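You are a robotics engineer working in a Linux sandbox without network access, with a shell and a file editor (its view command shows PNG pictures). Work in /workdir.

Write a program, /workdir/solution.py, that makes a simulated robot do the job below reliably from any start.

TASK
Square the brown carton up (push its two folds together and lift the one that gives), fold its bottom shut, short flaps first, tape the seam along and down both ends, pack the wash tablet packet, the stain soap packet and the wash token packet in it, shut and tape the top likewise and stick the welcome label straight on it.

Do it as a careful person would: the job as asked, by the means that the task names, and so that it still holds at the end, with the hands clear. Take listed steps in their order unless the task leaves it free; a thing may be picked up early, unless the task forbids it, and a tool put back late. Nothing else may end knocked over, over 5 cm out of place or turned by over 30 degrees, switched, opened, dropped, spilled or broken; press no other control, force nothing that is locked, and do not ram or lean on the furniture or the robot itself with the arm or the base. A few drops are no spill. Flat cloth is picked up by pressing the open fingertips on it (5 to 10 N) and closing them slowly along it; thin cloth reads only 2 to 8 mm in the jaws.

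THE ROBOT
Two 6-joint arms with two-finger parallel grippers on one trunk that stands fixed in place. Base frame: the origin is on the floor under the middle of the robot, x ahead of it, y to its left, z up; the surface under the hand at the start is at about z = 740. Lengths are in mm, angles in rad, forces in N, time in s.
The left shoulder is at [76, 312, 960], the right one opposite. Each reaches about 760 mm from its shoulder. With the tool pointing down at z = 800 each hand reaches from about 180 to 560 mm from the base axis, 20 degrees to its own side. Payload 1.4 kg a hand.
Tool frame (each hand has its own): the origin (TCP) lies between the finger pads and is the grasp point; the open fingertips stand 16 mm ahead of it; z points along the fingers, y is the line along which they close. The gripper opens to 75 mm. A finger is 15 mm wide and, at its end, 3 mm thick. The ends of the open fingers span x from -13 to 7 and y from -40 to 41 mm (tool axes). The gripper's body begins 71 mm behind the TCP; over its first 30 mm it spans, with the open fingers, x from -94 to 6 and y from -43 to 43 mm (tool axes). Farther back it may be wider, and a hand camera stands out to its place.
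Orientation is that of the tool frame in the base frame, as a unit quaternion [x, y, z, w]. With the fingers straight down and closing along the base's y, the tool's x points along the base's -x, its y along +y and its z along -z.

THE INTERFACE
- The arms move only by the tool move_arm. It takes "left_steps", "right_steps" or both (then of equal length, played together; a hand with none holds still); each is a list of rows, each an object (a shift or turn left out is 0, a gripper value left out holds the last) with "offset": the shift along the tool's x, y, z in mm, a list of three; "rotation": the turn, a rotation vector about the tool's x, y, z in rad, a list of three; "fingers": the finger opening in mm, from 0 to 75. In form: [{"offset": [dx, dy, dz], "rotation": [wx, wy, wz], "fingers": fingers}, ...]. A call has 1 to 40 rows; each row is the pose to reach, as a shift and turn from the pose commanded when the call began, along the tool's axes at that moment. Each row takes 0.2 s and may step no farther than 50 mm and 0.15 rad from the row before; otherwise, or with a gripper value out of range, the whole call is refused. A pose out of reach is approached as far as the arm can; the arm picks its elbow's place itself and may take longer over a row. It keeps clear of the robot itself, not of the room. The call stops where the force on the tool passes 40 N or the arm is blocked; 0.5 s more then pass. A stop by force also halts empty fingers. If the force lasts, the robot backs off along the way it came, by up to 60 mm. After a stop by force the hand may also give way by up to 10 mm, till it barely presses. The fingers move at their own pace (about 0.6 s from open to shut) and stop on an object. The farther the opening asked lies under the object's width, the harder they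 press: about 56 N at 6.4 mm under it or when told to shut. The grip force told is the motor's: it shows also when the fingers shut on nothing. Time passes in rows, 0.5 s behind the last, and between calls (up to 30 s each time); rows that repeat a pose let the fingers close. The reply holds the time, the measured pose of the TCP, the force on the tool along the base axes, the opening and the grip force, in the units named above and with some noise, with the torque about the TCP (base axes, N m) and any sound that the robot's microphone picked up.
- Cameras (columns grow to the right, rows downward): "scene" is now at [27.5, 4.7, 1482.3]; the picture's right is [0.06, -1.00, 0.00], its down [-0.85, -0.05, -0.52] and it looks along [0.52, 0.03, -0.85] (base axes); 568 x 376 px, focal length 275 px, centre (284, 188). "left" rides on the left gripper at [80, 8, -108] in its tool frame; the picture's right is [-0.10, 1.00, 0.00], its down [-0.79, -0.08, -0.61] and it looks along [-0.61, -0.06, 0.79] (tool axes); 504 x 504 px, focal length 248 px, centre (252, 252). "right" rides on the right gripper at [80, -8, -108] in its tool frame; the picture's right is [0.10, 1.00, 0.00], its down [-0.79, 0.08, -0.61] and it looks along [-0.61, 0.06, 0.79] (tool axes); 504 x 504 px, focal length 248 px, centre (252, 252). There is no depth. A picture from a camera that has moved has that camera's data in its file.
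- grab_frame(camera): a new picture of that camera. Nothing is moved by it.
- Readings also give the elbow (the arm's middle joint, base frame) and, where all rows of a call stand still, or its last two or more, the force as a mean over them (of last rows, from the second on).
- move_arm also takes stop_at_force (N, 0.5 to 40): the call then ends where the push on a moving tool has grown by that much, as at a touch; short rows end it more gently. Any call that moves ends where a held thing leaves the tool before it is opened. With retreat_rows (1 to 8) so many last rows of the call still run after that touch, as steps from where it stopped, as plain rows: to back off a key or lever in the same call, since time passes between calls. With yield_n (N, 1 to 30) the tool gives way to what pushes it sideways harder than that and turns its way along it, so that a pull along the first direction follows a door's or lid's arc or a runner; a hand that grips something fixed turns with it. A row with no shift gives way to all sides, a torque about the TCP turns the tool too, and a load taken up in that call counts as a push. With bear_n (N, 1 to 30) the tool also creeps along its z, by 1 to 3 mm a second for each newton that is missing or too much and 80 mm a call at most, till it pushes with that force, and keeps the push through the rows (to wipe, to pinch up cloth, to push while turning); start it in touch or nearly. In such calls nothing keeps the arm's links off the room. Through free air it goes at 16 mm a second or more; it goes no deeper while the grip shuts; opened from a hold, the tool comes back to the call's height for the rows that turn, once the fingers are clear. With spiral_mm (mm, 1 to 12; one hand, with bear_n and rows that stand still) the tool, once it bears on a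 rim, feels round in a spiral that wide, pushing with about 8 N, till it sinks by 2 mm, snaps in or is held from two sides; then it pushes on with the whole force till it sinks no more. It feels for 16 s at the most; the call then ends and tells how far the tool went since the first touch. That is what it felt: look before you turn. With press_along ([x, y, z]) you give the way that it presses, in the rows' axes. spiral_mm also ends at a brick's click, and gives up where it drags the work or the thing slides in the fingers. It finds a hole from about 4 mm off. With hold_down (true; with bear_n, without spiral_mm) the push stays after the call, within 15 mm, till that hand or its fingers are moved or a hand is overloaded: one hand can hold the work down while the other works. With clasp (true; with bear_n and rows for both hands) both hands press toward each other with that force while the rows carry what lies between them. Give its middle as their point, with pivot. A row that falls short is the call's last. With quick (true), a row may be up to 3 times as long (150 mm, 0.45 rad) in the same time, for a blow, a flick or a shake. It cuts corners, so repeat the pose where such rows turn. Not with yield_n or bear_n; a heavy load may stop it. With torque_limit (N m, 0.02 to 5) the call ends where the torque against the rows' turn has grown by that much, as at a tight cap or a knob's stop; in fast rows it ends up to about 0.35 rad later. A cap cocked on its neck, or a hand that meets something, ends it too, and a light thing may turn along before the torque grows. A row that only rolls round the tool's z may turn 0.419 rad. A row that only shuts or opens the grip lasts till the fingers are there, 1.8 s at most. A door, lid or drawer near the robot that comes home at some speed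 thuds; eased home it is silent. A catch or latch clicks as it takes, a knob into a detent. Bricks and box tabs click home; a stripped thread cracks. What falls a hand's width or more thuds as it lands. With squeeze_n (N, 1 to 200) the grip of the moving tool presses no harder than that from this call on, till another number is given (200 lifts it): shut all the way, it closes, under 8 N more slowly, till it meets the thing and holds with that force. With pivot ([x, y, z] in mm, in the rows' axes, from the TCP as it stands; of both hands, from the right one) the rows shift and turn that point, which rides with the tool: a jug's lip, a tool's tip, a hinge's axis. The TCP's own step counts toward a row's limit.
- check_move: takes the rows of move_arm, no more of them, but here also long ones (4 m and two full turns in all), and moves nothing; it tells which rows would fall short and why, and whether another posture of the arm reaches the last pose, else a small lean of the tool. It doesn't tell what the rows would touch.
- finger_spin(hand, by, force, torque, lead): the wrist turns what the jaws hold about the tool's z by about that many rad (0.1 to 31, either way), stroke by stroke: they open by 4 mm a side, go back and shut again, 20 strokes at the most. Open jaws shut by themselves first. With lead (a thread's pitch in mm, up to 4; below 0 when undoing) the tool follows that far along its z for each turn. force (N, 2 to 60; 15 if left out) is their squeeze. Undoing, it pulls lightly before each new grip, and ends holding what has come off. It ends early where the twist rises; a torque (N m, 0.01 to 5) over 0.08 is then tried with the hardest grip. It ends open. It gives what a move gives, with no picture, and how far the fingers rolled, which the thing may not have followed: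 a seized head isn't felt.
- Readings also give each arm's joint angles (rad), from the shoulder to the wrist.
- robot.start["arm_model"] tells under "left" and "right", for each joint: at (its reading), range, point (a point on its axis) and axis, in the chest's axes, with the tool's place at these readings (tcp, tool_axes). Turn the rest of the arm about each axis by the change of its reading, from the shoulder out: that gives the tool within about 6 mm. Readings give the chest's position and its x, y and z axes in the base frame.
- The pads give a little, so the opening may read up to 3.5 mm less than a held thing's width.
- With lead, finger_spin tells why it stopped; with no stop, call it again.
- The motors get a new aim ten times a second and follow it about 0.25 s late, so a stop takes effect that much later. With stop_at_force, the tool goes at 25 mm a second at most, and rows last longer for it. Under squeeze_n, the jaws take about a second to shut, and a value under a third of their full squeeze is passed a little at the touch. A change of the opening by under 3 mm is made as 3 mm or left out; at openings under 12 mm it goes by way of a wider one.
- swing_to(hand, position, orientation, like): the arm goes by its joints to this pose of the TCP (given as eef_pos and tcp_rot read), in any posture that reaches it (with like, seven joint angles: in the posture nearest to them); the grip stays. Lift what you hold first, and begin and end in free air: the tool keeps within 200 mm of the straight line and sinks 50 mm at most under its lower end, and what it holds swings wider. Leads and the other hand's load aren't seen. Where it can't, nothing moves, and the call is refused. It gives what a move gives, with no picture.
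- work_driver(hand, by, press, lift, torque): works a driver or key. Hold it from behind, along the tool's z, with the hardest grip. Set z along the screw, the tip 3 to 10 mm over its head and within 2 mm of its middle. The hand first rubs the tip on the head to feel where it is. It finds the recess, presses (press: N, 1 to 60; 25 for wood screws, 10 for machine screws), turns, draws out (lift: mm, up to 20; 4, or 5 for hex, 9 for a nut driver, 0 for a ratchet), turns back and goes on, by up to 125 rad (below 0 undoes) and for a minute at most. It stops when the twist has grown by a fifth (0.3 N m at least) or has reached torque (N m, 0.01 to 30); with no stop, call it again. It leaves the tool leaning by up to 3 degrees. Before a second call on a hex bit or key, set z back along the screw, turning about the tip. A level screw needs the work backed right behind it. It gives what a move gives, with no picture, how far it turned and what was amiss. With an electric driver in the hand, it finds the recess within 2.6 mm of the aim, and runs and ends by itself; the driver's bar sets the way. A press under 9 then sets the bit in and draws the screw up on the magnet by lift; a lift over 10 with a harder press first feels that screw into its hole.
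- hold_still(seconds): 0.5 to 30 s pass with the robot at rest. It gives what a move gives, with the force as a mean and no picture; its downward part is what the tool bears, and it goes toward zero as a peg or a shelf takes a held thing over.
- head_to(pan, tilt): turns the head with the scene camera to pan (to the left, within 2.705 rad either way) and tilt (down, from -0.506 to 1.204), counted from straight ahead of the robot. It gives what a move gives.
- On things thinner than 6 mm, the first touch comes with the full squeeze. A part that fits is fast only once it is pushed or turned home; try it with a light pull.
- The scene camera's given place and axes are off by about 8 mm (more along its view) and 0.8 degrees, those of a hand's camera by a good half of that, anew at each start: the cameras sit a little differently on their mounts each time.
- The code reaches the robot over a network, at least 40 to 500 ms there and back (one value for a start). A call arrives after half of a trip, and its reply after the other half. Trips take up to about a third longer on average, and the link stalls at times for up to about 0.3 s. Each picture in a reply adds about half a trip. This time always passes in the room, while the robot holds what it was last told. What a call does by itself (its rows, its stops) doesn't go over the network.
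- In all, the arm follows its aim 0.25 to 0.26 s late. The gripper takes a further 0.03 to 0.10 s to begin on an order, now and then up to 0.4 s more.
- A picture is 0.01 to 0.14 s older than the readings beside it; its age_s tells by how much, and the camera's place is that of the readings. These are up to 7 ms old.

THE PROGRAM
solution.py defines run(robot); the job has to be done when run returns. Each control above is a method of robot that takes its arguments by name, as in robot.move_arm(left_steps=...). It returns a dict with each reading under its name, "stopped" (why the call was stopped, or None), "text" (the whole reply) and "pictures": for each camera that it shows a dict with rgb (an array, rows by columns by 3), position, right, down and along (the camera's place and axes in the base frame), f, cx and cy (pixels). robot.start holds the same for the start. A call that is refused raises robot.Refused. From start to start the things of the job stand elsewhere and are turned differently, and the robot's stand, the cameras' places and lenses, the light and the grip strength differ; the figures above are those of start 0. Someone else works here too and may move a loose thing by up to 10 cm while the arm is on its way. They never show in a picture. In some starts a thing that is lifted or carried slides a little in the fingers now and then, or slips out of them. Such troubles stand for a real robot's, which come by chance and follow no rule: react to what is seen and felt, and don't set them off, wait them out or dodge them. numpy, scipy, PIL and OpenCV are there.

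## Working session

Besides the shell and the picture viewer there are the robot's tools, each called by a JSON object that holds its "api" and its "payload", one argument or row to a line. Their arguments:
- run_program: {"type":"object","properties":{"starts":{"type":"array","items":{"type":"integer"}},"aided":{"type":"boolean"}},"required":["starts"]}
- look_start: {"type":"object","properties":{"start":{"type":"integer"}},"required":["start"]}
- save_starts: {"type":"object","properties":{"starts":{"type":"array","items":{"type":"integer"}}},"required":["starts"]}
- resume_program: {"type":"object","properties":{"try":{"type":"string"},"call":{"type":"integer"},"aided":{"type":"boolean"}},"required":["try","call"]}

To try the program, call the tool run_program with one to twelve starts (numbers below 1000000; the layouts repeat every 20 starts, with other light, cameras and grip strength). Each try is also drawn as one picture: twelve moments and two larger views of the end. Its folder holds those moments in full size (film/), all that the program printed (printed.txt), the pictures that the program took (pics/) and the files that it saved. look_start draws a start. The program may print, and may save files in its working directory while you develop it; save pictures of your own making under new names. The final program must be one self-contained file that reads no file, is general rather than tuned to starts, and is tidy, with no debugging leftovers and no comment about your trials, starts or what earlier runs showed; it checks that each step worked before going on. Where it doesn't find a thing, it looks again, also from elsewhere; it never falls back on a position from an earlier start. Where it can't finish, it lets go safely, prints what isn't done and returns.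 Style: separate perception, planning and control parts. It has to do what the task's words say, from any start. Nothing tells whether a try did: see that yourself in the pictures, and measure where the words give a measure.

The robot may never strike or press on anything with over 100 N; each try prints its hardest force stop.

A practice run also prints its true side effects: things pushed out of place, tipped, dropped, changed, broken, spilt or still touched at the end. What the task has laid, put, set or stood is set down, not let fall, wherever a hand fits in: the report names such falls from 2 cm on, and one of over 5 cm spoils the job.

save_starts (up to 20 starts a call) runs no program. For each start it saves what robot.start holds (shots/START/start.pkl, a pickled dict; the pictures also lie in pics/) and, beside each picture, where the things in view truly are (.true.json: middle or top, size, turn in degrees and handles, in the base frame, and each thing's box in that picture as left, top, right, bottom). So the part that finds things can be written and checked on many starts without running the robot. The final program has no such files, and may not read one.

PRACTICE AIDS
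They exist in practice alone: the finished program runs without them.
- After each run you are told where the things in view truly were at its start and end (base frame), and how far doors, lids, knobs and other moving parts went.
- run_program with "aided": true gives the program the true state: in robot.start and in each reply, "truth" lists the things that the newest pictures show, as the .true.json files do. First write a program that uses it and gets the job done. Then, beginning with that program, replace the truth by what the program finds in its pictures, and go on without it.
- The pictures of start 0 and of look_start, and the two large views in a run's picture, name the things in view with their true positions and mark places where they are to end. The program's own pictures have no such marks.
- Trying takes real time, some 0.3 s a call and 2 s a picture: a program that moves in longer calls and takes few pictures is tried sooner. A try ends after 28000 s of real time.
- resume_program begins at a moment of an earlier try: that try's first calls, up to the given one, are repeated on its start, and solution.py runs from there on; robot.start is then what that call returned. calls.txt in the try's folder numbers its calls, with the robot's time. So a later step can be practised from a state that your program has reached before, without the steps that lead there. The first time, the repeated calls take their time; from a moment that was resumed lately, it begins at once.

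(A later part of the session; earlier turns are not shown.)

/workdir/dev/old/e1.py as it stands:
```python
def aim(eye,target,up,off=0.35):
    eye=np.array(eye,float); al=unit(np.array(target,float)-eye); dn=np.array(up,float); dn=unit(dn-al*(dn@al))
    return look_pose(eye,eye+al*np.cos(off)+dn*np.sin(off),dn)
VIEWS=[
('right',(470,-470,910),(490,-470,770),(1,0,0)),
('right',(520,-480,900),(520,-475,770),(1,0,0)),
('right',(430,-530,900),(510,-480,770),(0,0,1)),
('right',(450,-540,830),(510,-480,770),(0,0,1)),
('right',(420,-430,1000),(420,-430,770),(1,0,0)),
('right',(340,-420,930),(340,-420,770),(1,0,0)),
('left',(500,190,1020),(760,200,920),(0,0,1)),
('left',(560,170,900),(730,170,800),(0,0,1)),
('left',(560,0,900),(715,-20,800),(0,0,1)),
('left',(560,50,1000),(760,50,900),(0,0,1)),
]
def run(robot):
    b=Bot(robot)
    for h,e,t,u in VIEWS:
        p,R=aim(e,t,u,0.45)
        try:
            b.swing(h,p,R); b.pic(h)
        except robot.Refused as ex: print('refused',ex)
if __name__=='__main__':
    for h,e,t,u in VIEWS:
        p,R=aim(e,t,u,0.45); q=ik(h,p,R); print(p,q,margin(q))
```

```bash
cd /workdir; cat src/p_eyes.py src/r_job.py src/u_tape.py src/w_run.py
```

```text
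class Eyes:
    """Takes the pictures that perception needs and keeps the scene up to date."""

    def __init__(self, control, carton):
        self.control, self.scene, self.carton = control, control.scene, carton
        self.views = []         # those of the latest glance

    def survey(self):
        """Look at the table from many postures, calibrate the arms and cameras by that, and find all things."""
        control, scene = self.control, self.scene
        self.stand_back(rest_pose, OPEN)
        control.note(control.robot.head_to(pan=0, tilt=1.05))
        overview = control.view()
        hand_views, postures = {arm: [] for arm in control.arms}, {arm: [] for arm in control.arms}
        for arm in control.arms:
            for q in survey_postures(arm, scene):
                control.travel(arm, arm.pose(q))
                hand_views[arm].append(control.view(arm))
                postures[arm].append(arm.q)
            control.travel(arm, rest_pose(arm))
        camera, errors, agreement = calibrate([overview], hand_views, postures)
        if agreement < 0.25:
            raise Trouble("the cameras' pictures do not agree with each other")
        overview.put(overview.pose @ camera)
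        for arm in control.arms:
            vars(arm).update(vars(adjusted(arm, errors[arm])))
            for view, q in zip(hand_views[arm], postures[arm]):
                view.put(arm.pose(q) @ arm.camera)
        views = hand_views[control.left] + hand_views[control.right]
        scene.table = find_table(overview)
        marks = {thing: find([overview], thing, scene.table) for thing in [self.carton] + PACKETS}
        common, camera, _ = level_frame(overview, views, {thing: found[0] for thing, found in marks.items() if found})
        for arm in control.arms:
            arm.base = common @ arm.base
        for view in views:
            view.put(common @ view.pose)
        overview.put(common @ overview.pose @ camera)
        control.scene_camera, scene.table = overview.pose, find_table(overview)
        scene.unseen = scene.sides(scene.table[:, 1].min(), scene.table[:, 1].max())
        for thing in [LEAFLET, LABEL, GUN, self.carton] + PACKETS:
            if not any(self.update(thing, [first] + [v for v in [overview] + views if v is not first]) for first in [overview] + views):
                raise Trouble("the %s is not to be found" % thing.name)

    def stand_back(self, where, opening=None):
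        """Take both hands to their places; the higher one goes first, unless the other is in its way."""
        first, second = sorted(self.control.arms, key=lambda arm: -arm.tip()[2])
        for arm, excuses in ((first, [Trouble]), (second, []), (first, [])):
            if np.linalg.norm(place(where(arm)) - place(arm.pose())) > 40:
                with contextlib.suppress(*excuses):
                    self.control.travel(arm, where(arm), None if arm.holding else opening)

    def update(self, thing, views):
        """Fit one thing to the views. False if they do not show it."""
        scene = self.scene
        behind, last = scene.outlines([thing]), scene.poses.get(thing)
        found = find(views, thing, scene.table, behind, last)
        mark = found[2] if found else 1.5
        if thing in PACKETS and mark < 1.8:
            rolled = thing.rolled()
            better = find(views, rolled, scene.table, behind, None if last is None else shift(0, 0, rolled.level - thing.level) @ last)
            if better and better[2] > mark + 0.15:
                found = better
                vars(thing).update(vars(rolled))
        if found:
            scene.poses[thing] = found[0]
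            thing.reshape(found[1])
        return bool(found)

    def glance(self, thing, arms):
        """Look for a thing with the scene camera and with some hands, as they stand."""
        self.views = [self.control.view()] + [self.control.view(arm) for arm in arms]
        return self.update(thing, self.views)

    def review(self):
        """Find anew the small things that are no longer where they were seen last. Returns them."""
        scene, view = self.scene, self.control.view()
        moved = [thing for thing in PACKETS + [GUN] if thing in scene.poses and gone(view, thing, scene.poses[thing], scene.outlines([thing]))]
        for thing in moved:
            self.locate(thing)
        return moved

    def confirm(self, thing, arms):
        """Look again at a thing that has just been handled."""
        if not self.glance(thing, arms):
            self.locate(thing)

    def locate(self, thing):
        """Get the arms out of the way and find a thing; look from other places if that fails."""
        arms = [arm for arm in self.control.arms if not arm.holding]
        for where in (watch_pose, rest_pose) if thing is self.carton else (rest_pose, watch_pose):
            self.stand_back(where)
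            if self.glance(thing, arms if where is watch_pose else []):
                return self.scene.poses[thing]
        for arm in arms:
            for q in survey_postures(arm, self.scene, 3):
                self.control.travel(arm, arm.pose(q))
                if self.glance(thing, [arm]):
                    return self.scene.poses[thing]
            self.control.travel(arm, rest_pose(arm))
        raise Trouble("the %s is not to be found" % thing.name)


# ======================================================================================================================
# The job
# ======================================================================================================================


class Worker:
    """What all steps share: the scene, the arms, the eyes, and ways of getting hands to a thing."""

    def __init__(self, robot):
        self.scene, self.carton = Scene(), Carton()
        self.control = Control(robot, self.scene)
        self.eyes = Eyes(self.control, self.carton)
        self.left, self.right = self.arms = self.control.arms
        self.stations = None
        self.taken_from = {}        # for each thing, the poses from which it has been picked up

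    def around(self, *things):
        """The blocks to keep off while working on some things."""
        return self.scene.blocks(things + ("table",))

    def ways(self, moves, work, *things):
        return {move.arm: move.path(work, self.around(*things)) for move in moves}

    def mark(self, moves, work, *things):
        return min(move.best(work, self.around(*things), None, HOPELESS)[0] for move in moves)

    def low_route(self, thing, goal):
        """The way of a small thing to a goal: just over the table or, if packets are in the way, just over them."""
        scene, start = self.scene, self.scene.poses[thing]
        low = (thing, self.carton) if self.carton.flat() else (thing,)
        way = shift(0, 0, 14) @ slide_route(thing, start, goal, self.around(*low), scene.table, 20)
        if clearance(carry_balls(way[1:-1], thing.balls()), self.around(*low)).min() < 5:
            way = shift(0, 0, 48) @ slide_route(thing, start, goal, self.around(*low, *PACKETS), scene.table, 20)
        return np.r_[start[None], way, goal[None]]

    def go_to_start(self, paths, opening):
        """Bring hands to where their paths begin; a hand that is in the way goes to rest first."""
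        control = self.control
        for arm, path in paths.items():
            needed = arm.balls(arm.joints(path if arm.other not in paths else path[:1])).reshape(-1, 4)
            if ball_gap(needed, arm.other.balls()) < 40:
                control.travel(arm.other, rest_pose(arm.other))
            control.travel(arm, path[0], opening)

    def take(self, arm, thing, pose):
        """Close a hand on a packet or the gun at a tool pose."""
        control = self.control
        control.follow({arm: pose}, 10)
        control.settle({arm: pose})
        control.grip([arm], 0, squeeze_n=thing.squeeze)
        if not -7 < arm.width - thing.width < 5:
            control.grip([arm], OPEN)
            control.lift([arm], 60)
            self.eyes.locate(thing)
            raise Trouble("the %s was missed" % thing.name)
        self.taken_from.setdefault(thing, []).append(self.scene.poses.pop(thing))
        meant, reached = inv(self.taken_from[thing][-1]) @ np.array([pose, arm.pose()])
        arm.holding, arm.grip = thing, moved_to(meant, [reached[0, 3], meant[1, 3], reached[2, 3]])     # the jaws centre it

    def set_down(self, arm, goal, opening):
        """Lower what a hand holds from just above a pose until it stands, and let go."""
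        control, thing, pose = self.control, arm.holding, goal @ arm.grip
        control.settle({arm: shift(0, 0, 12) @ pose}, 3)
        control.follow({arm: shift(0, 0, -12) @ control.aim(arm)}, 5)
        if arm.emptied():
            raise Trouble("the %s has slipped out of the hand" % thing.name)
        arm.holding, self.scene.poses[thing] = None, goal
        control.follow({arm: arm.pressing(pose, -EZ)}, 5)
        control.grip([arm], opening)

    def put_back(self, arm):
        """Lay what a hand holds down where it was picked up."""
        control, thing = self.control, arm.holding
        spot = self.taken_from[thing][-1]
        control.travel(arm, shift(0, 0, 70) @ spot @ arm.grip, step=25)
        control.follow({arm: shift(0, 0, 12) @ spot @ arm.grip}, 10)
        self.set_down(arm, spot, thing.opening)
        control.lift([arm], 70)
        self.eyes.confirm(thing, [arm])

    def carrying_mark(self, arm, thing, spot):
        """How easy it is for a hand to take a packet or the gun to a spot."""
        if gap_between(spot, self.scene.poses[thing])[0] == 0:
            return 1.0
        return self.mark([carrying_move(arm, thing, self.low_route(thing, spot))], HERE, thing)

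    def carry_low(self, arm, thing, spot):
        """Take a packet or the gun to a spot, hardly lifting it."""
        def plan(pose):
            return self.ways([carrying_move(arm, thing, self.low_route(thing, spot))], HERE, thing)

        path = self.approach(thing, plan, thing.opening)[arm]
        self.take(arm, thing, path[1])
        self.control.follow({arm: np.r_[path[2:-2], [shift(0, 0, 14) @ spot @ arm.grip]]}, 15)
        self.set_down(arm, spot, thing.opening)
        self.control.lift([arm], 60)

    def approach(self, thing, plan, opening=0.0):
        """Go to the start of the paths that plan(pose of the thing) gives, and see that the thing is still there."""
        for _ in range(4):
            pose = self.scene.poses[thing]
            paths = plan(pose)
            self.go_to_start(paths, opening)
            if not self.eyes.glance(thing, paths):
                self.eyes.locate(thing)
            elif np.less(gap_between(pose, self.scene.poses[thing]), (10, 0.09)).all():
                return {arm: self.scene.poses[thing] @ inv(pose) @ path for arm, path in paths.items()}
        raise Trouble("the %s does not stay where it is seen" % thing.name)


def part(paths, which):
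    return {arm: path[which] for arm, path in paths.items()}


def dragging(arm, path, load):
    """Commands that press the fingertips down along a path and overcome the friction of what they drag."""
    ahead = unit(np.gradient(place(path @ TIP), axis=0) + 1e-6)
    return np.r_[arm.pressing(path[:1], -load * EZ), arm.pressing(path, load * (0.5 * ahead - EZ))]


class TapeWork(CartonWork):
    """Taping a seam."""

    def tape_seam(self):
        """Tape the upper seam; a second strip goes over one that was heard to fail."""
        carton = self.carton
        if not self.right.holding:
            self.fold_shut()
            self.fetch_gun()
        try:
            sound = self.lay_strip() or self.lay_strip()
            self.put_back(self.right)
            self.eyes.locate(carton)
            if not seam_taped(self.eyes.views, self.scene.poses[carton] @ carton.middle()):
                raise Trouble("the tape does not cover the seam")
        except Trouble:
            carton.expect(long=(65, 25))
            raise
        if not sound:
            raise Trouble("the tape does not reach down both ends in one piece")

    def fetch_gun(self):
        """Take the gun in the grip for taping; it has to be turned round on the table for that."""
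        arm, scene = self.right, self.scene
        if self.mark([wielding_move(arm)], scene.poses[GUN], GUN) < -0.5:
            self.carry_low(arm, GUN, regrip_spot(arm, scene, self.stations.taken, functools.partial(self.carrying_mark, arm, GUN)))
            self.eyes.confirm(GUN, [arm])
        path = self.approach(GUN, lambda pose: self.ways([wielding_move(arm)], pose, GUN), GUN.opening)[arm]
        self.take(arm, GUN, path[1])
        self.control.follow({arm: path[0]}, 10)

    def return_gun(self):
        home = self.taken_from[GUN][0]
        for _ in range(3):
            if np.less(gap_between(self.scene.poses[GUN], home), (15, 0.15)).all():
                return
            self.carry_low(self.right, GUN, home)
            self.eyes.confirm(GUN, [self.right])
        raise Trouble("the tape gun is not back in its place")

    def hold_flaps_down(self):
        """Press both long flaps flat with the left hand's fingers astride the seam."""
        carton, control, arm = self.carton, self.control, self.left
        astride = taping_moves(self.arms)[1]
        path = self.approach(carton, lambda pose: self.ways([astride], facing_ahead(pose) @ carton.middle(), carton), OPEN)[arm]
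        fingers = Contact(arm)
        control.settle({arm: path[0]}, 3)
        control.follow({arm: shift(0, 0, 35) @ path[1]}, 10)
        control.follow({arm: fingers.command(shift(0, 0, 15) @ path[1], -8 * EZ)}, 6, fingers={arm: (OPEN, 50)})
        for force in (12, 12, HOLDING_FORCE):
            fingers.learn()
            control.follow({arm: fingers.command(path[1], -force * EZ)}, 6)
        carton.expect(long=(89, 2))
        self.eyes.glance(carton, [arm])

    def shift_hold(self, move, force):
        """Take the left hand to another hold on the carton while the roller holds it."""
        control, left = self.control, self.left
        path = move.path(facing_ahead(self.scene.poses[self.carton]) @ self.carton.middle(), self.around(self.carton))
        control.lift([left], 40)
        control.travel(left, path[0], 0, step=25)
        control.follow({left: path[1]}, 10)
        control.follow({left: left.pressing(path[1], -force * EZ)}, 8)

    def lay_strip(self):
        """Lay one strip up the far end, along the seam and down the near end, and cut it. Returns whether it sounded right."""
        carton, control, (left, right) = self.carton, self.control, self.arms
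        self.hold_flaps_down()
        stroke = Stroke(control, facing_ahead(self.scene.poses[carton]) @ carton.middle() @ LANE)
        beside, behind = taping_moves(self.arms)[2:]
        control.travel(right, stroke.pose(*STROKE[0]), step=25)
        for _ in range(2):
            stroke.roll(*STROKE[0])
        stroke.up_far_end()
        if not stroke.heard("rip"):
            raise Trouble("the tape does not stick")
        astride = True
        for along in np.linspace(-90, 106, 12):
            if astride and ball_gap(right.balls(right.joints(stroke.pose(*on_top(along + 8)))), left.balls()) < 10:
                stroke.roll(*on_top(stroke.at()[0]), (0, -9))
                self.shift_hold(beside, 12)
                astride = False
            stroke.roll(*on_top(along), (0, -ROLLING_FORCE))
        self.shift_hold(behind, HOLDING_FORCE)
        along_top = stroke.heard("rip")
        stroke.down_near_end()
        sound = stroke.heard("rip") > along_top and not stroke.heard("snap")
        stroke.cut()
        control.lift([left], 50)
        control.travel(left, rest_pose(left))
        return sound

class Job(PacketWork, TapeWork, LabelWork):
    """The steps in their order. Each checks its result and can be begun again after trouble."""

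    def steps(self):
        packing = [("pack the " + packet.name, functools.partial(self.pack, packet)) for packet in PACKETS]
        return [("find the things", self.eyes.survey), ("make room", self.make_room),
                ("square the carton up", self.square_up), ("stand the carton up", self.stand_up),
                ("fold the bottom shut", self.fold_shut), ("tape the bottom", self.tape_seam),
                ("turn the carton over", self.turn_over), *packing,
                ("fold the top shut", self.fold_shut), ("tape the top", self.tape_seam),
                ("put the tape gun back", self.return_gun), ("stick the label on", self.stick_label)]

    def make_room(self):
        self.stations = Stations(self.scene, self.arms, self.carton)
        self.clear_packets()

    def attempt(self, name, step):
        """Do a step, beginning it again after trouble. Returns whether it is done."""
        for again in range(4):
            try:
                if again:
                    self.recover()
                if self.stations and set(self.eyes.review()) & set(PACKETS):
                    self.clear_packets()
                step()
                return True
            except Exception as trouble:
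                print("Trouble (%s): %s." % (name, trouble))
        return False

    def let_go(self):
        """Get the hands off the work and put down what they hold, but for the peeled label. Returns what they have lost."""
        control, lost = self.control, []
        for arm in self.arms:
            if arm.emptied():
                lost.append(arm.holding)
                arm.holding = None
            if clearance(arm.balls(), self.scene.blocks()) < 15:
                control.ease_off(arm, None if arm.holding else {arm: max(arm.width, 20)})
        for arm in self.arms:
            if arm.holding not in (None, PEELED):
                with contextlib.suppress(Trouble):
                    control.travel(arm.other, rest_pose(arm.other))
                self.put_back(arm)
        return lost

    def recover(self):
        """Free the hands and look for the things again."""
        for thing in self.let_go():
            try:
                self.eyes.locate(thing)
            except Trouble:
                if thing is GUN:        # a packet may have fallen into the carton
                    raise
        if self.stations:
            self.eyes.locate(self.carton)
            if self.carton.shape[[2, 4]].min() > 45 * DEG:
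                for arm in self.arms:
                    self.gauge_long_flap(arm)

    def withdraw(self):
        """Leave the hands empty and clear of everything."""
        for action in (self.let_go, functools.partial(self.eyes.stand_back, rest_pose, OPEN)):
            try:
                action()
            except Exception as trouble:
                print("Trouble (clear the hands): %s." % trouble)


def run(robot):
    job = Job(robot)
    steps = job.steps()
    while steps and job.attempt(*steps[0]):
        del steps[0]
    job.withdraw()
    print("Not done: %s." % ", ".join(name for name, _ in steps) if steps else "Done.")
```

```bash
cd /workdir; cat src/s_carton.py
```

```text
BENT = 35 * DEG        # a long flap that leans in this far can be pressed flat from above


class CartonWork(Worker):
    """Squaring, turning and folding the carton."""

    def slide_flat(self):
        """Slide the flat carton to where both hands can get at its folds."""
        carton, goal = self.carton, self.stations.flat

        def plan(pose):
            route = slide_route(carton, pose, goal, self.around(carton), self.scene.table)
            route = route[:max(3, np.searchsorted(np.maximum.accumulate(gap_between(pose, route)[1]), 50 * DEG))]
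            moves = max(flat_sliding_moves(self.arms, route), key=lambda pair: self.mark(pair, HERE, carton))
            return self.ways(moves, HERE, carton)

        for _ in range(6):
            pose = self.scene.poses[carton]
            if np.less(gap_between(pose, goal), (45, 0.2)).all() and self.mark(squaring_moves(self.arms), pose, carton) > 0:
                return
            paths = self.approach(carton, plan)
            self.control.follow(part(paths, 1), 10)
            self.control.follow({arm: dragging(arm, path[1:-1], 6) for arm, path in paths.items()}, 10)
            self.control.lift(self.arms)
            self.scene.poses[carton] = ridden(self.scene.poses[carton], paths, 1, -2)
            self.eyes.confirm(carton, self.arms)

    def square_up(self):
        """Open the flat carton into a tube."""
        carton, height = self.carton, 6.5       # the fingertip has to meet the fold's edge, neither under nor over it
        for _ in range(7):
            if carton.flat():
                self.slide_flat()
            if carton.shape[0] >= 58 * DEG:
                return
            height += self.lift_fold(height)
            self.eyes.locate(carton)
        raise Trouble("the carton does not open")

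    def lift_fold(self, height):
        """Push the two folds together, lift the one that gives, and take it far enough over that the tube stays open.

        Returns by how much higher the fingertip should meet a flat carton that has not opened.
        """
        carton, control, (left, right) = self.carton, self.control, self.arms
        corner = carton.shape[0]
        paths = self.approach(carton, lambda pose: self.ways(squaring_moves(self.arms, corner), pose, carton))
        pose, angles, lifting = self.scene.poses[carton], squaring_angles(corner), Contact(right)
        outward, hinge = pose[:3, 0], carry(pose, [(LONG - SHORT * np.cos(corner)) / 2, 0, 0])
        control.follow(part(paths, 1), 10)
        control.follow({arm: arm.pressing(path[1], -3 * EZ) for arm, path in paths.items()}, 6)
        bar = shift(0, 0, left.tip()[2] - TABLE) @ paths[left][3]
        arc = shift(0, 0, right.tip()[2] - TABLE + height - 3) @ paths[right][3:]
        barring = shift(14 * -outward + 3 * EZ) @ bar, shift(3 * EZ) @ bar, *[left.pressing(bar, -3 * EZ)] * 3
        for held, gap in zip(barring, (14, 10, 6, 2, -5)):
            control.follow({left: held, right: lifting.command(shift(gap * outward) @ arc[0])}, 6)
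            lifting.learn(0.8 * (gap > 0))

        def push(k, force, rise=0.0, step=8.0):
            slope = min(angles[k], 90 * DEG) / 2.5
            inward = -np.cos(slope) * outward - np.sin(slope) * EZ
            control.follow({left: left.pressing(bar, 0.7 * force * outward - 4 * EZ),
                            right: lifting.command(shift(0, 0, rise) @ arc[k], force * inward)}, step)
            lifting.learn(0.6 if angles[k] < 40 * DEG else 0.2)

        def span():
            return np.linalg.norm(left.tip() - right.tip())

        def overshot():
            return np.hypot((right.tip() - hinge) @ outward, right.tip()[2] - TABLE) < SHORT - 16

        def start_opening():
            """Lift the fold of the flat carton under a hard push. The folds come nearer to each other only if it opens."""
            for force in (3, 6, 9):
                push(0, force)
            if overshot():
                return -2.5
            shut = span()
            for force, rise in ((12, 4), (13, 12), (14, 22)):
                push(0, force, rise)
            for force in (14, 20):
                push(1, force)
                push(2, 9)
                if span() < shut - 3:
                    return -1.5 * overshot()
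            return 2.0

        higher = start_opening() if carton.flat() else 0.0
        if higher:
            push(0, 6, 4)
            push(0, 0, 4)
            carton.expect(corner=(8, 10))
        else:
            for k in range(3 if carton.flat() else 0, len(angles)):
                push(k, np.interp(angles[k], np.array([30, 45, 60]) * DEG, [9, 5, 4]))
            for k in np.flatnonzero(angles > 70 * DEG)[-2::-1]:
                push(k, 0, step=12)
            carton.expect(corner=(75, 10))
        control.follow({arm: shift(-arm.side * 35 * outward + 25 * EZ) @ arm.pose() for arm in self.arms}, 10)
        self.scene.poses[carton] = pose @ shift(SHORT / 2 * (np.cos(carton.shape[0]) - np.cos(corner)), 0, 0)
        return higher

    def clasp(self, goal, spin):
        """Take the carton between both hands to a place, spinning it about the line between them."""
        carton, control = self.carton, self.control
        paths = self.approach(carton, lambda pose: self.ways(clasp_moves(self.arms, carton, pose, goal, spin)[0], HERE, carton))

        def squeezing(which):
            return {arm: arm.pressing(path[which], 9 * unit(place(paths[arm.other][which] @ TIP) - place(path[which] @ TIP)) + EZ)
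                    for arm, path in paths.items()}

        control.follow(part(paths, 1), 15)
        control.settle(part(paths, 1), 3)
        control.follow(part(paths, 2), 8)
        control.follow(squeezing(2), 4)
        control.follow(squeezing(np.s_[3:-3]), 12, 0.08)
        control.follow(squeezing(-3), 5)
        control.follow(part(paths, np.s_[-3:-1]), 6)
        control.follow(part(paths, -1), 15)
        self.scene.poses[carton] = goal

    def move_shut(self, goal):
        """Take the shut carton to a place, in stages if the hands cannot turn it so far at once."""
        carton = self.carton
        for _ in range(5):
            pose = self.scene.poses[carton]
            if np.less(gap_between(pose, nearest_like(goal, pose)), (20, 0.1)).all():
                return
            stages = blend(pose, nearest_like(goal, pose), np.array([1, 0.7, 0.5, 0.3]))
            marks = [self.mark(clasp_moves(self.arms, carton, pose, stage, 0)[0], HERE, carton) for stage in stages]
            self.clasp(stages[np.argmax(np.minimum(marks, 0.1))], 0)
            self.eyes.confirm(carton, self.arms)

    def stand_up(self):
        """Tip the open tube so that its bottom flaps point up."""
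        carton, scene = self.carton, self.scene
        if carton.stance == "lying":
            self.square_up()
            self.tip_up()
        self.eyes.stand_back(watch_pose)
        shapes = [Carton("lying", 70)] + [Carton("on flaps", corner) for corner in (102, 116)]      # seen from its other end
        seen = likeliest(self.control.view(), shapes, scene.table, scene.outlines([carton]))
        carton.stance = seen.stance
        carton.expect(corner=(seen.shape[0] / DEG, 10), long=(0, 4), short=(0, 4))
        self.eyes.locate(carton)
        if carton.stance == "lying":
            raise Trouble("the carton did not stand up")

    def tip_up(self):
        """Lift the lying tube by its near upper flap, over its far edge, until it stands."""
        carton, control, station = self.carton, self.control, self.stations.crosswise["on flaps"]

        def plan(pose):
            goals = [shift(-share * max(station[0, 3] - 315, 0), 0, 0) @ station for share in (0, 0.5, 1)]
            moves = [tipping_move(arm, carton, tipped(carton, facing_right(pose), goal)) for goal in goals for arm in self.arms]
            marks = [self.mark([move], HERE, carton) - 0.1 * (k // 2) for k, move in enumerate(moves)]
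            plan.goal = goals[np.argmax(marks) // 2]
            return self.ways([moves[np.argmax(marks)]], HERE, carton)

        (arm, path), = self.approach(carton, plan, 44).items()
        level = np.flatnonzero(gap_between(path[0], path)[1] < 0.1)[-1]
        control.settle({arm: path[0]})
        control.follow({arm: path[1]}, 10)
        control.settle({arm: path[1]})
        control.grip([arm], 20)
        control.follow({arm: path[2:level + 1]}, 8)
        control.grip([arm], 0, squeeze_n=200)
        control.follow({arm: path[level:-1]}, 10, 0.06)
        control.grip([arm], 50)
        control.follow({arm: path[-1]})
        self.scene.poses[carton] = plan.goal

    def turn_over(self):
        """Stand the carton on its taped bottom."""
        carton, station = self.carton, self.stations.flipping
        if carton.stance == "on flaps":
            pose = self.scene.poses[carton]
            if self.mark(clasp_moves(self.arms, carton, pose, nearest_like(station, pose), np.pi)[0], HERE, carton) < 0.3:
                self.move_shut(station)
            self.clasp(nearest_like(station, self.scene.poses[carton]), np.pi)
            carton.stance = "on bottom"
            carton.expect(corner=(90, 4), long=(0, 4), short=(0, 4))
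        self.eyes.locate(carton)
        if seam_taped(self.eyes.views, self.scene.poses[carton] @ shift(0, 0, ON_FLAPS)):
            carton.stance = "on flaps"
            carton.expect(long=(90, 2), short=(90, 2))
            raise Trouble("the carton did not turn over")

    def turn_by_flap(self, goal):
        """Take the carton to a place by one of its upright long flaps."""
        carton, control = self.carton, self.control

        def plan(pose):
            route = slide_route(carton, pose, nearest_like(goal, pose), self.around(carton), self.scene.table)
            moves = [flap_carrying_move(arm, carton, route) for arm in self.arms]
            return self.ways([max(moves, key=lambda move: self.mark([move], HERE, carton))], HERE, carton)

        (arm, path), = self.approach(carton, plan, 50).items()
        control.follow({arm: path[1]}, 12)
        control.settle({arm: path[1]})
        control.grip([arm], 0, squeeze_n=200)
        control.follow({arm: shift(0, 0, 3) @ path[1:-1]}, 12, 0.08)
        control.settle({arm: path[-2]})
        control.grip([arm], 50)
        control.follow({arm: path[-1]})
        self.scene.poses[carton] = path[-2] @ inv(path[1]) @ self.scene.poses[carton]
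        self.eyes.locate(carton)

    def bring(self, goal, moves, facing):
        """See to it that the standing carton is near a station and that some moves can be done on it."""
        carton = self.carton
        for _ in range(4):
            pose = self.scene.poses[carton]
            distance, angle = gap_between(pose, nearest_like(goal, pose))
            if distance < 40 and angle < 0.15 and (self.mark(moves, facing(pose) @ carton.middle(), carton)
                                                   > self.mark(moves, goal @ carton.middle(), carton) - 0.25):
                return
            if carton.shape[[1, 3]].max() < 20 * DEG:
                self.turn_by_flap(goal)
            else:
                self.move_shut(goal)

    def crosswise(self):
        self.bring(self.stations.crosswise[self.carton.stance], crosswise_moves(self.arms, self.carton.stance), facing_right)

    def true_up(self):
        """Make the standing tube square, so that its short flaps fit between the long walls."""
        carton, control = self.carton, self.control

        def plan(pose):
            route = blend(facing_right(pose), self.stations.crosswise[carton.stance], np.linspace(0, 1, 4))
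            return self.ways(truing_moves(self.arms, route, np.linspace(carton.shape[0], past_square, 4)), HERE, carton)

        for _ in range(4):
            skew = np.pi / 2 - carton.shape[0]
            if abs(skew) < 5.5 * DEG:
                return
            past_square = np.pi / 2 + np.clip(skew, -10 * DEG, 10 * DEG)
            paths = self.approach(carton, plan, 50)
            control.follow(part(paths, 1), 12)
            control.settle(part(paths, 1))
            control.grip(self.arms, 0, squeeze_n=200)
            control.follow(part(paths, np.s_[2:-1]), 10, 0.08)
            control.settle(part(paths, -2), 2.5)
            control.grip(self.arms, 50)
            control.follow(part(paths, -1))
            self.scene.poses[carton] = nearest_like(self.stations.crosswise[carton.stance], self.scene.poses[carton])
            carton.expect(corner=(90, 8))
            self.eyes.locate(carton)

    def lengthwise(self):
        self.bring(self.stations.lengthwise[self.carton.stance], closing_moves(self.arms), facing_ahead)

    def fold_shut(self):
        """Fold the upper flaps in, the short ones first; each of them only if it still stands."""
        carton = self.carton
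        if carton.shape[[2, 4]].min() < 45 * DEG:
            self.crosswise()
            if carton.stance == "on flaps":
                self.true_up()
            self.fold_short_flaps()
        for arm in self.arms:
            self.lengthwise()
            if carton.shape[self.long_flap(arm)] < BENT:
                self.fold_long_flap(arm)

    def long_flap(self, arm):
        """The number in the carton's shape of the long flap on a hand's side."""
        return 1 if arm.side * self.scene.poses[self.carton][0, 0] > 0 else 3

    def fold_short_flaps(self):
        """Fold both short flaps in and pinch them against their walls, so that they spring back no higher than level."""
        carton, control = self.carton, self.control
        paths = self.approach(carton, lambda pose: self.ways(short_flap_moves(self.arms), facing_right(pose) @ carton.middle(), carton), 60)
        left_way = facing_right(self.scene.poses[carton])[:3, 0] * -1

        def deep(inset, up=0.0):
            return {arm: shift(arm.side * (18 - inset) * left_way + up * EZ) @ path[-1] for arm, path in paths.items()}

        control.follow(part(paths, 1), 10)
        control.settle(part(paths, 1), 3)
        control.follow(part(paths, np.s_[2:]), 6)
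        control.follow(deep(10, -6), 2, fingers=dict.fromkeys(self.arms, (60, 40)), squeeze_n=15)
        control.follow(deep(3, -10), 2, fingers=dict.fromkeys(self.arms, (40, 30)))
        for opening in (18, 11, 32):
            control.grip(self.arms, opening)
        control.follow(deep(15), 4, fingers=dict.fromkeys(self.arms, (32, 55)), squeeze_n=200)
        control.follow(deep(15, 70), 8)
        control.follow(deep(15, 125), 15)
        carton.expect(corner=(89, 3), long=(0, 4), short=(90, 12))
        self.eyes.locate(carton)
        if not short_flaps_in(self.eyes.views[0], facing_right(self.scene.poses[carton]) @ carton.middle()):
            carton.expect(short=(0, 20))
            raise Trouble("a short flap has not stayed down")

    def fold_long_flap(self, arm):
        """Bend the long flap on a hand's side deep in; it springs back about half way."""
        carton, control = self.carton, self.control
        paths = self.approach(carton, lambda pose: self.ways(long_flap_moves(arm), facing_ahead(pose) @ carton.middle(), carton))
        push, back, work = paths[arm], paths[arm.other], facing_ahead(self.scene.poses[carton]) @ carton.middle()
        outward, hinge = arm.side * work[:3, 1], carry(work, [0, arm.side * (SHORT + BOARD) / 2, LONG_HINGE])
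        control.follow({arm: push[1], arm.other: blend(back[0], back[1], 0.9)}, 10)
        control.settle({arm: push[1], arm.other: back[1]}, 3)
        force, backing = 2.5, 1.0
        for _ in range(30):     # each hand pushes only square to the card, so that it does not slide on it
            inward, up = (hinge - arm.tip()) @ outward, (arm.tip() - hinge)[2]
            angle = np.arctan2(inward, up) + 12 * DEG
            if angle > 99 * DEG or force > 11:
                break
            way, along = -np.cos(angle) * outward - np.sin(angle) * EZ, np.cos(angle) * EZ - np.sin(angle) * outward
            tip = hinge + np.clip(np.hypot(inward, up), 44, 53) * along
            hand = moved_to(blend(push[1], push[-1], np.clip(angle / (90 * DEG), 0, 1)), tip) @ inv(TIP)
            control.follow({arm: arm.pressing(hand, force * way),
                            arm.other: arm.other.pressing(back[1], (backing + 1.2 * force * np.cos(angle)) * outward - EZ)}, 7)
            force = max(force + 0.13 * (tip - arm.tip()) @ way, 0)
            backing += 0.1 * (place(back[1] @ TIP) - arm.other.tip()) @ outward
        control.follow({arm: shift(0, 0, 4) @ arm.pose(), arm.other: back[0]}, 8)
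        control.follow({arm: [shift(y * outward + z * EZ) @ push[-1] for y, z in ((3, 25), (21, 55), (48, 85))]}, 10)
        flap = self.long_flap(arm)
        carton.shape[flap], carton.doubt[flap] = 48 * DEG, 10 * DEG
        self.eyes.confirm(carton, self.arms)
        if self.gauge_long_flap(arm) < BENT:
            raise Trouble("a long flap has not stayed bent")

    def gauge_long_flap(self, arm):
        """Note how far the latest pictures show the long flap on a hand's side to be folded."""
        carton, flap = self.carton, self.long_flap(arm)
        carton.shape[flap] = long_flap_fold(self.eyes.views, carton, self.scene.poses[carton], flap, self.scene.outlines([carton]))
        return carton.shape[flap]


def nearest_like(goal, pose):
    """Of the carton's two like poses at a goal, the one that is turned least from a pose."""
    return goal if goal[:2, 0] @ pose[:2, 0] > 0 else goal @ turn(EZ, np.pi)


def facing_ahead(pose):
    """Of the carton's two like poses, the one whose x points away from the robot."""
    return pose if pose[0, 0] > 0 else pose @ turn(EZ, np.pi)


def facing_right(pose):
    return pose if pose[1, 0] < 0 else pose @ turn(EZ, np.pi)


def ridden(pose, paths, first, last):
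    """Where a thing gets to that lies under the fingertips of both hands while they go along their paths."""
    def line(k):
        a, b = (place(path[k] @ TIP) for path in paths.values())
        return frame((a + b) / 2, EZ, b - a)
    return line(last) @ inv(line(first)) @ pose
```

```bash
cd /workdir; cat src/b_arm.py src/c_things.py src/g_checks.py; cat dev/e1.py; cat dev/extra.py | head -80
```

```text
# ======================================================================================================================
# Models: the arms
# ======================================================================================================================

DOWN = turn(EY, np.pi)
TIP = shift(0, 0, 16)                       # the fingertips in the tool frame
WRIST = np.array([-44, 0, -166.3])          # where the last two axes meet, in the tool frame
UPPER_ARM, FOREARM, FOREARM_BEND, WRIST_LINK = 264.0, np.hypot(245, 60), np.arctan2(60, 245), 74.0
JOINT_LOW = np.array([-2.583, -1.536, 0.035, -1.536, 0.035, -2.059])
JOINT_HIGH = np.array([3.019, 2.059, 3.054, 1.536, 3.107, 2.059])
JOINT_STIFFNESS = np.array([80, 80, 80, 10, 10, 10]) * 1000.0      # N mm / rad
OPEN = 75.0
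NOTHING = np.zeros((0, 4))


def joint_margin(q):
    """How far (rad) a posture is from the joints' stops, from stretching the elbow and from folding the hand to the arm."""
    return np.min([np.minimum(q - JOINT_LOW, JOINT_HIGH - q).min(-1), (q[..., 2] - FOREARM_BEND - 0.25) / 2,
                   3.7 - q[..., 2] - q[..., 3]], 0)


def within_limits(q, margin=0.02):
    q = np.clip(q, JOINT_LOW + margin, JOINT_HIGH - margin)
    q[..., 2] = np.maximum(q[..., 2], FOREARM_BEND + 0.15 + 3 * margin)
    return q


def finger_balls(opening):
    """Points on the two wedge-shaped fingers, in the tool frame."""
    level, back, thick = [-45, -42, -32, -27, -20, -5, 16], [-98, -98, -68, -58, -45, -28, -7], [36, 34, 28, 25, 20, 10, 3]
    rows = []
    for z in (16, 8, 0, -8, -17, -26, -34, -42):
        x0, t = np.interp(z, level, back), np.interp(z, level, thick)
        for x in np.linspace(x0, 7, int((7 - x0) / 20) + 2):
            rows += [(x, s * (opening / 2 + y), z, 0) for s in (-1, 1) for y in ((0, t) if opening > 8 else (t,))]
    return np.array(rows)


class Arm:
    """One arm: where its links lie for given joint readings, and what is known of its present state."""
    holding, grip = None, HERE      # the thing in its fingers, and the tool's pose in that thing's frame

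    def __init__(self, name):
        self.name, self.side = name, 1 if name == "left" else -1
        self.base, self.zero = shift(60, 300 * self.side, 960), np.zeros(6)     # zero: true joint angles less readings
        self.camera = np.eye(4)                                                 # the hand's camera in the tool frame
        self.q, self.width, self.other = np.zeros(6), OPEN, None

    def links(self, q):
        """Frames at the six joints and at the TCP."""
        s, q = self.side, np.moveaxis(q + self.zero, -1, 0)
        steps = [self.base @ turn(EZ, -s * q[0]), shift(20, 0, 0) @ turn(EY, q[1]),
                 shift(0, 0, UPPER_ARM) @ turn(EY, q[2] - np.pi / 2), shift(245, 0, 60) @ turn(EY, q[3] - np.pi / 2),
                 shift(0, 0, -WRIST_LINK) @ turn(EX, s * (q[4] - np.pi / 2)), turn(EZ, s * q[5]), DOWN @ shift(-WRIST)]
        return list(itertools.accumulate(steps, np.matmul))

    def pose(self, q=None):
        return self.links(self.q if q is None else q)[-1]

    def tip(self):
        return place(self.pose() @ TIP)

    def joints(self, T):
        """Joint readings for tool poses; the elbow is stretched where the arm is too short."""
        T = inv(self.base) @ T
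        w = carry(T, WRIST)
        azimuth = np.arctan2(w[..., 1], w[..., 0])
        R = turn(EZ, -azimuth) @ T @ DOWN
        sway = np.arcsin(np.clip(-R[..., 1, 2], -1, 1))
        pitch, roll = np.arctan2(R[..., 0, 2], R[..., 2, 2]), np.arctan2(R[..., 1, 0], R[..., 1, 1])
        out = np.hypot(w[..., 0], w[..., 1]) - 20 + WRIST_LINK * np.sin(pitch)
        up = w[..., 2] + WRIST_LINK * np.cos(pitch)
        bend = np.arccos(np.clip((out ** 2 + up ** 2 - UPPER_ARM ** 2 - FOREARM ** 2) / (2 * UPPER_ARM * FOREARM), -1, 1))
        shoulder = np.arctan2(out, up) - np.arctan2(FOREARM * np.sin(bend), UPPER_ARM + FOREARM * np.cos(bend))
        elbow, s = bend + FOREARM_BEND, self.side
        return np.stack([-s * azimuth, shoulder, elbow, wrap(pitch + np.pi - shoulder - elbow),
                         s * sway + np.pi / 2, s * roll], -1) - self.zero

    def emptied(self):
        """Whether what it should hold has slipped out of its fingers."""
        return self.holding is not None and self.width < self.holding.width - 7

    def margin(self, T):
        return joint_margin(self.joints(T))

    def strain(self, q, force, at):
        """By how much the soft joints give while the tool point `at` exerts the force."""
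        links, s = self.links(q), self.side
        axes = np.stack([L[..., :3, :3] @ a for L, a in zip(links, [-s * EZ, EY, EY, EY, s * EX, s * EZ])], -2)
        levers = carry(links[6], at)[..., None, :] - np.stack([place(L) for L in links[:6]], -2)
        return np.sum(axes * np.cross(levers, np.asarray(force, float)[..., None, :]), -1) / JOINT_STIFFNESS

    def sag(self, q):
        """By how much the joints give under the weight of what the hand holds."""
        return self.strain(q, self.holding.weight * EZ, place(inv(self.grip))) if self.holding else 0.0

    def pressing(self, T, force, at=place(TIP)):
        """The command under which the arm rests at T while its tool point `at` exerts the force."""
        q = self.joints(T)
        return self.pose(q + self.strain(q, force, at))

    def hand_balls(self, opening=None, load=None):
        """Fingers, rack, motor, camera and load as rows of x, y, z, radius in the tool frame."""
        opening = self.width if opening is None else opening
        if load is None:
            load = carry_balls(inv(self.grip), self.holding.hull()) if self.holding else NOTHING
        half = 31 + 0.375 * opening
        rack = [(x, y, -58, 16) for x in np.linspace(-82, -9, 4) for y in np.linspace(-half, half, 5)]
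        body = [(x, y, -86, 16) for x in (-78, -44, -10) for y in (-26, 0, 26)]
        motor = [(-44, 0, z, 31) for z in np.linspace(-100, -170, 4)]
        camera = [(x, 8 * self.side, z, r) for x, z, r in ((84, -120, 22), (56, -112, 14), (32, -104, 14), (10, -100, 14))]
        return np.r_[finger_balls(opening), rack + body + motor + camera, load]

    def balls(self, q=None, hand=None):
        """Hand, wrist, forearm and upper arm in a posture, as balls in the base frame."""
        links = self.links(self.q if q is None else q)
        upper = np.array([(0, 0, z, 40) for z in (165, 215)], float)
        forearm = np.array([(x, 0, 60 * min(1, x / 70), 36) for x in (0, 60, 120, 180, 245)])
        wrist = np.array([(0, 0, 0, 42), (35, 0, -40, 34), (50, 0, -74, 33), (78, 0, -74, 33)], float)
        return np.concatenate([carry_balls(links[6], self.hand_balls() if hand is None else hand),
                               carry_balls(links[3], wrist), carry_balls(links[2], forearm), carry_balls(links[1], upper)], -2)

    def hiding(self):
        """Balls that cover all of the arm that may be in a camera's way."""
        links, balls = self.links(self.q), self.balls()
        upper = np.array([(0, 0, z, 44) for z in np.linspace(-20, UPPER_ARM, 8)])
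        fore = np.array([(x, 0, 60 * min(1, x / 70), 40) for x in (30, 90, 150, 210)])
        balls[:, 3] = np.maximum(balls[:, 3] + 4, 11)
        return np.r_[balls, carry_balls(links[1], upper), carry_balls(links[2], fore)]


# ======================================================================================================================
# Models: the things of the job
# ======================================================================================================================

TABLE = 740.0
LONG, SHORT, BOARD, FLAP = 220.0, 150.0, 3.0, 75.0          # the carton's walls and flaps
LONG_HINGE, SHORT_HINGE = 50.7, 46.7                        # the flaps' creases, from the middle of the walls
ON_FLAPS, ON_BOTTOM = LONG_HINGE + FLAP + 0.7, LONG_HINGE + 2.0     # height of the middle of a standing carton
FLOOR = BOARD / 2 - SHORT_HINGE                             # its inside floor, from that middle


def carton_blocks(pose, corner=np.pi / 2, upper=0, lower=0):
    """Walls and flaps of the carton, whose frame has x along the seam and z along the tube.

    `corner` is the angle between its walls; `upper` and `lower` tell how far the flaps are folded in, going round
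    from the long one at +y to the short one at +x.
    """
    c, s = SHORT / 2 * np.cos(corner), SHORT / 2 * np.sin(corner)
    folds = np.array([[-LONG / 2 - c, s, 0], [LONG / 2 - c, s, 0], [LONG / 2 + c, -s, 0], [-LONG / 2 + c, -s, 0]])
    blocks = []
    for i in range(4):
        a, b = folds[i], folds[(i + 1) % 4]
        length, hinge = np.linalg.norm(b - a), (LONG_HINGE, SHORT_HINGE)[i % 2]
        wall = pose @ frame((a + b) / 2, EZ, b - a) @ shift(0, BOARD / 2, 0)
        blocks.append(Block(wall, (length, BOARD, 2 * hinge), "wall"))
        for up, angles, end in ((1, upper, "upper"), (-1, lower, "lower")):
            flap = wall @ shift(0, 0, up * hinge) @ turn(EX, up * np.resize(angles, 4)[i]) @ shift(0, 0, up * (FLAP / 2 + 0.7))
            blocks.append(Block(flap, (length - 6, BOARD, FLAP), end + " flap"))
    return blocks


ROBOT_BLOCKS = [Block(shift(0, 0, 725), (310, 870, 250), "trunk"), Block(shift(-55, 0, 1150), (100, 90, 700), "neck"),
                Block(shift(55, 300, 925), (100, 100, 160), "shoulder"), Block(shift(55, -300, 925), (100, 100, 160), "shoulder")]
TABLE_BLOCK = Block(shift(700, 0, TABLE - 50), (1100, 2000, 100), "table")


class Thing:
    """A thing that rests on the table: its visible blocks, their colours and the height of its frame."""
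    doubt = ()          # how uncertain the numbers of its shape are, if it has any
    weight = width = 0.0

    def __init__(self, name, level, colours, parts, bulk=None, period=np.pi):
        self.name, self.level, self.colours, self.period = name, level, colours, period
        self.parts, self.bulk = parts, bulk or parts        # parts are fitted to pictures; bulk is kept clear of
        self.size = 2 * parts[0].half

    def outline(self, pose, change=()):
        return [b.carried(pose) for b in self.parts]

    def blocks(self, pose):
        return [b.carried(pose) for b in self.bulk]

    def balls(self):
        return np.concatenate([b.balls(35) for b in self.bulk])

    def hull(self):
        """Balls that stand for it while it is carried."""
        return self.balls()

    def reshape(self, change):
        """Take over a change of shape that a fit has found."""


class Carton(Thing):
    """The carton. Its frame lies on the table under its middle, with x along the long walls."""
    name, level, colours, period = "carton", TABLE, ["card", "tape"], np.pi

    def __init__(self, stance="lying", corner=2, upper=0):
        self.stance = stance                                        # "lying", "on flaps" or "on bottom"
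        self.shape = np.r_[corner, np.resize(upper, 4)] * DEG       # angle between the walls, folds of the upper flaps
        self.doubt = np.full(5, 1e-3)

    def expect(self, corner=None, long=None, short=None):
        """Note what angles a step should have left, each as (degrees, give or take)."""
        for where, told in (([0], corner), ([1, 3], long), ([2, 4], short)):
            if told:
                self.shape[where], self.doubt[where] = told[0] * DEG, told[1] * DEG

    def middle(self, corner=None):
        """Its own frame (x along the seam, z along the tube) from the frame on the table."""
        if self.stance == "lying":
            return shift(0, 0, BOARD + SHORT / 2 * np.sin(self.shape[0] if corner is None else corner)) @ turn(EX, -np.pi / 2)
        return shift(0, 0, ON_FLAPS if self.stance == "on flaps" else ON_BOTTOM)

    def outline(self, pose, change=()):
        shape = self.shape + (change if len(change) else 0)
        return carton_blocks(pose @ self.middle(shape[0]), shape[0], shape[1:], np.pi / 2 * (self.stance == "on bottom"))

    def reshape(self, change):
        self.shape, self.doubt = self.shape + change, np.minimum(self.doubt, 3 * DEG)

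    def flat(self):
        return self.shape[0] < 12 * DEG

    blocks = outline
    parts = bulk = property(lambda self: self.outline(np.eye(4)))


class Packet(Thing):
    weight, squeeze = 1.0, 14.0

    def __init__(self, name, colour, size):
        super().__init__(name, TABLE + size[2] / 2, [colour], [Block(np.eye(4), size)])
        self.width, self.opening = size[1], min(OPEN, size[1] + 22)

    def rolled(self):
        """The same packet lying on its next long side."""
        return Packet(self.name, self.colours[0], self.size[[0, 2, 1]])


TABLETS, SOAP, TOKENS = PACKETS = [Packet("wash tablet packet", "blue", (88, 54, 36)), Packet("stain soap packet", "green", (84, 50, 30)),
                                   Packet("wash token packet", "yellow", (62, 34, 30))]
LEAFLET = Thing("leaflet", TABLE, ["white"], [Block(turn(EY, 29.5 * DEG) @ shift(2, 0, 152), (4, 420, 304))], period=2 * np.pi)
LEAFLET.bulk = [Block(turn(EY, 29.5 * DEG) @ shift(30, 0, 152), (60, 420, 304))]

# The label's frame has y along its length, toward the back of the feeder over whose front it hangs.
LABEL = Thing("label", TABLE + 75, ["white"], [Block(np.eye(4), (76, 114, 0.6))])
FEEDER_BLOCK = Block(shift(0, 26, -38), (120, 118, 75))
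LABEL.bulk = LABEL.parts + [FEEDER_BLOCK]
PEELED = Thing("peeled label", TABLE + ON_BOTTOM + LONG_HINGE + 2, ["white"], LABEL.parts)


class Gun(Thing):
    """The tape gun. Its frame lies at the middle of its outline: x toward the head, y toward the side of the roll."""
    weight, squeeze, width, opening = 4.7, 200.0, 22.0, 60.0
    handle_top = [(x, -16, 15) for x in range(-140, -45, 8)]

    def __init__(self):
        handle, roll = Block(shift(-92, -16, 0), (120, self.width, 30)), shift(35, 10, 0)
        rim = [Block(roll @ turn(EZ, k * np.pi / 6) @ shift(42, 0, 0), (20, 27, 48)) for k in range(12)]
        super().__init__("tape gun", TABLE + 29, ["tape", "red"], [handle, Block(roll, (68, 68, 44))] + rim,
                         [handle, Block(roll, (100, 100, 56)), Block(shift(110, -32, 0), (78, 60, 58))], 2 * np.pi)

    def hull(self):
        return np.array([(x, -18, 0, 17) for x in (-140, -110, -80)]
                        + [(35 + 28 * np.cos(a), 10 + 28 * np.sin(a), 0, 30) for a in np.arange(8) * np.pi / 4]
                        + [(x, y, z, 14) for x, y in ((135, -48), (112, -24), (85, -40), (85, -5)) for z in (-15, 15)])


GUN, ROLLER, ROLLER_RADIUS = Gun(), np.array([135, -48, 0.0]), 12.0


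# ======================================================================================================================
# Perception: telling whether a step has worked
# ======================================================================================================================


def colour_share(views, points, colours, behind=()):
    """The greatest share of some points that has one of some colours, in any view that shows a good part of them."""
    found = [view.sample(coloured(view, colours), view.project(points))[view.shows(points, behind)] for view in views]
    return max((shown.mean() for shown in found if len(shown) > len(points) / 3), default=0.0)


def gone(view, thing, pose, behind):
    """Whether bare table shows where a thing should be."""
    drawn = silhouette(view, thing.outline(pose)) & open_to_view(view, behind)
    return drawn.sum() > 40 and coloured(view, ["table"])[drawn].mean() > 0.4


def likeliest(view, cartons, table, behind):
    """Of some shapes that the carton may have, the one whose silhouette fits the view best."""
    return max(cartons, key=lambda carton: max((overlap for overlap, _ in rough_poses(view, carton, table, behind)), default=0))


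def short_flaps_in(view, middle):
    """Whether both short flaps lie level, bright against the dark gap between them. `middle` has its y away from the camera."""
    def brightness(xs):
        points = carry(middle, [(x, y, SHORT_HINGE) for x in xs for y in (12, 22, 32, 42)])
        return np.median(view.sample(view.tones, view.project(points))[:, 0])

    return all(brightness(end * np.array([50, 58, 66])) - brightness(end * np.array([8, 14, 20])) > 0.25 for end in (1, -1))


def long_flap_fold(views, carton, pose, flap, behind):
    """The angle by which a long flap of the standing carton is folded in, judged by where its rim shows best."""
    def support(angle):
        blocks = carton.outline(pose, (angle - carton.shape[flap]) * np.eye(5)[flap])
        own = blocks.pop(3 * flap - 2)
        rims = [Outline(view, view.pose, [own], blocks + behind, 3) for view in views]
        return sum((rim.likely.max(1) - 0.25) @ (rim.local[:, 2] > -0.4) for rim in rims)

    return max(np.arange(-12, 93, 4) * DEG, key=support)


def seam_taped(views, middle):
    """Whether tape lies on both long flaps all along the seam."""
    return all(colour_share(views, carry(middle, [(x, y, LONG_HINGE + 2) for x in np.linspace(-95, 95, 20)]), ["tape"]) > 0.8 for y in (-8, 8))


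def shows_inside(view, packet, middle):
    """Whether a packet's colour shows through the mouth of the open carton."""
    mouth = silhouette(view, [Block(middle @ shift(0, 0, SHORT_HINGE), (LONG, SHORT, 1))])
    return np.sum(mouth & coloured(view, packet.colours)) > 60


_follow=Control.follow
def _fine(s,paths,step=20.0,spin=0.1,fingers=None,**k):
    n=np.shape(next(iter(paths.values())))
    if len(paths)==2 and len(n)==3 and n[0]>8:
        for i in range(n[0]):
            _follow(s,part(paths,i),step,spin,fingers,**k)
            T=carton_from_truth(s.robot.truth)[0]
            if T is not None: log('   tips in box',*[carry(inv(T),a.tip()) for a in s.arms],'pitch',np.arctan2(T[0,2],T[2,2])/DEG)
            if i in(2,5): s.view()
    else: _follow(s,paths,step,spin,fingers,**k)
Control.follow=_fine

def peek(job,arm,target,frm,dist=250):
    """look at a point of the carton (lane frame) from about a direction"""
    lane=facing_ahead(job.scene.poses[job.carton])@job.carton.middle()@LANE; t=carry(lane,target); d=lane[:3,:3]@unit(frm)
    q=np.random.default_rng(1).uniform(JOINT_LOW+.15,JOINT_HIGH-.15,(150000,6)); q[:,0]=np.random.default_rng(2).uniform(-1,1.5,len(q)); q=q[joint_margin(q)>.12]
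    E=arm.pose(q)@view_axis(arm); s=t-place(E); r=np.linalg.norm(s,axis=1); s=unit(s)
    c=np.arccos(np.clip(-s@d,-1,1))+np.abs(r-dist)/400+3*np.maximum(0,np.arccos((s*E[:,:3,2]).sum(1))-.3)
    o=np.argsort(c)[:600]; o=o[clearance(arm.balls(q[o]),job.scene.blocks(),arm.other.hiding())>35]
    log('peek',c[o[0]],r[o[0]],-s[o[0]]@lane[:3,:3])
    job.control.travel(arm,arm.pose(q[o[0]])); job.control.view(arm)
def ends(job):
    job.eyes.stand_back(rest_pose); job.control.view()
    for t,f in(([110,0,-20],[.5,-.8,.5]),([-110,0,-20],[-.5,-.8,.4])):
        try: peek(job,job.left,t,f)
        except Trouble as e: log('peek',e)
def ends2(job):
    job.eyes.stand_back(rest_pose); job.control.view()
    for a,t,f in((job.right,[-110,0,-40],[-.6,.8,.5]),(job.right,[-110,0,-40],[-.8,.2,.8]),(job.left,[110,0,-40],[.6,-.7,.4])):
        try: peek(job,a,t,f,220)
        except Trouble as e: log('peek',e)
```

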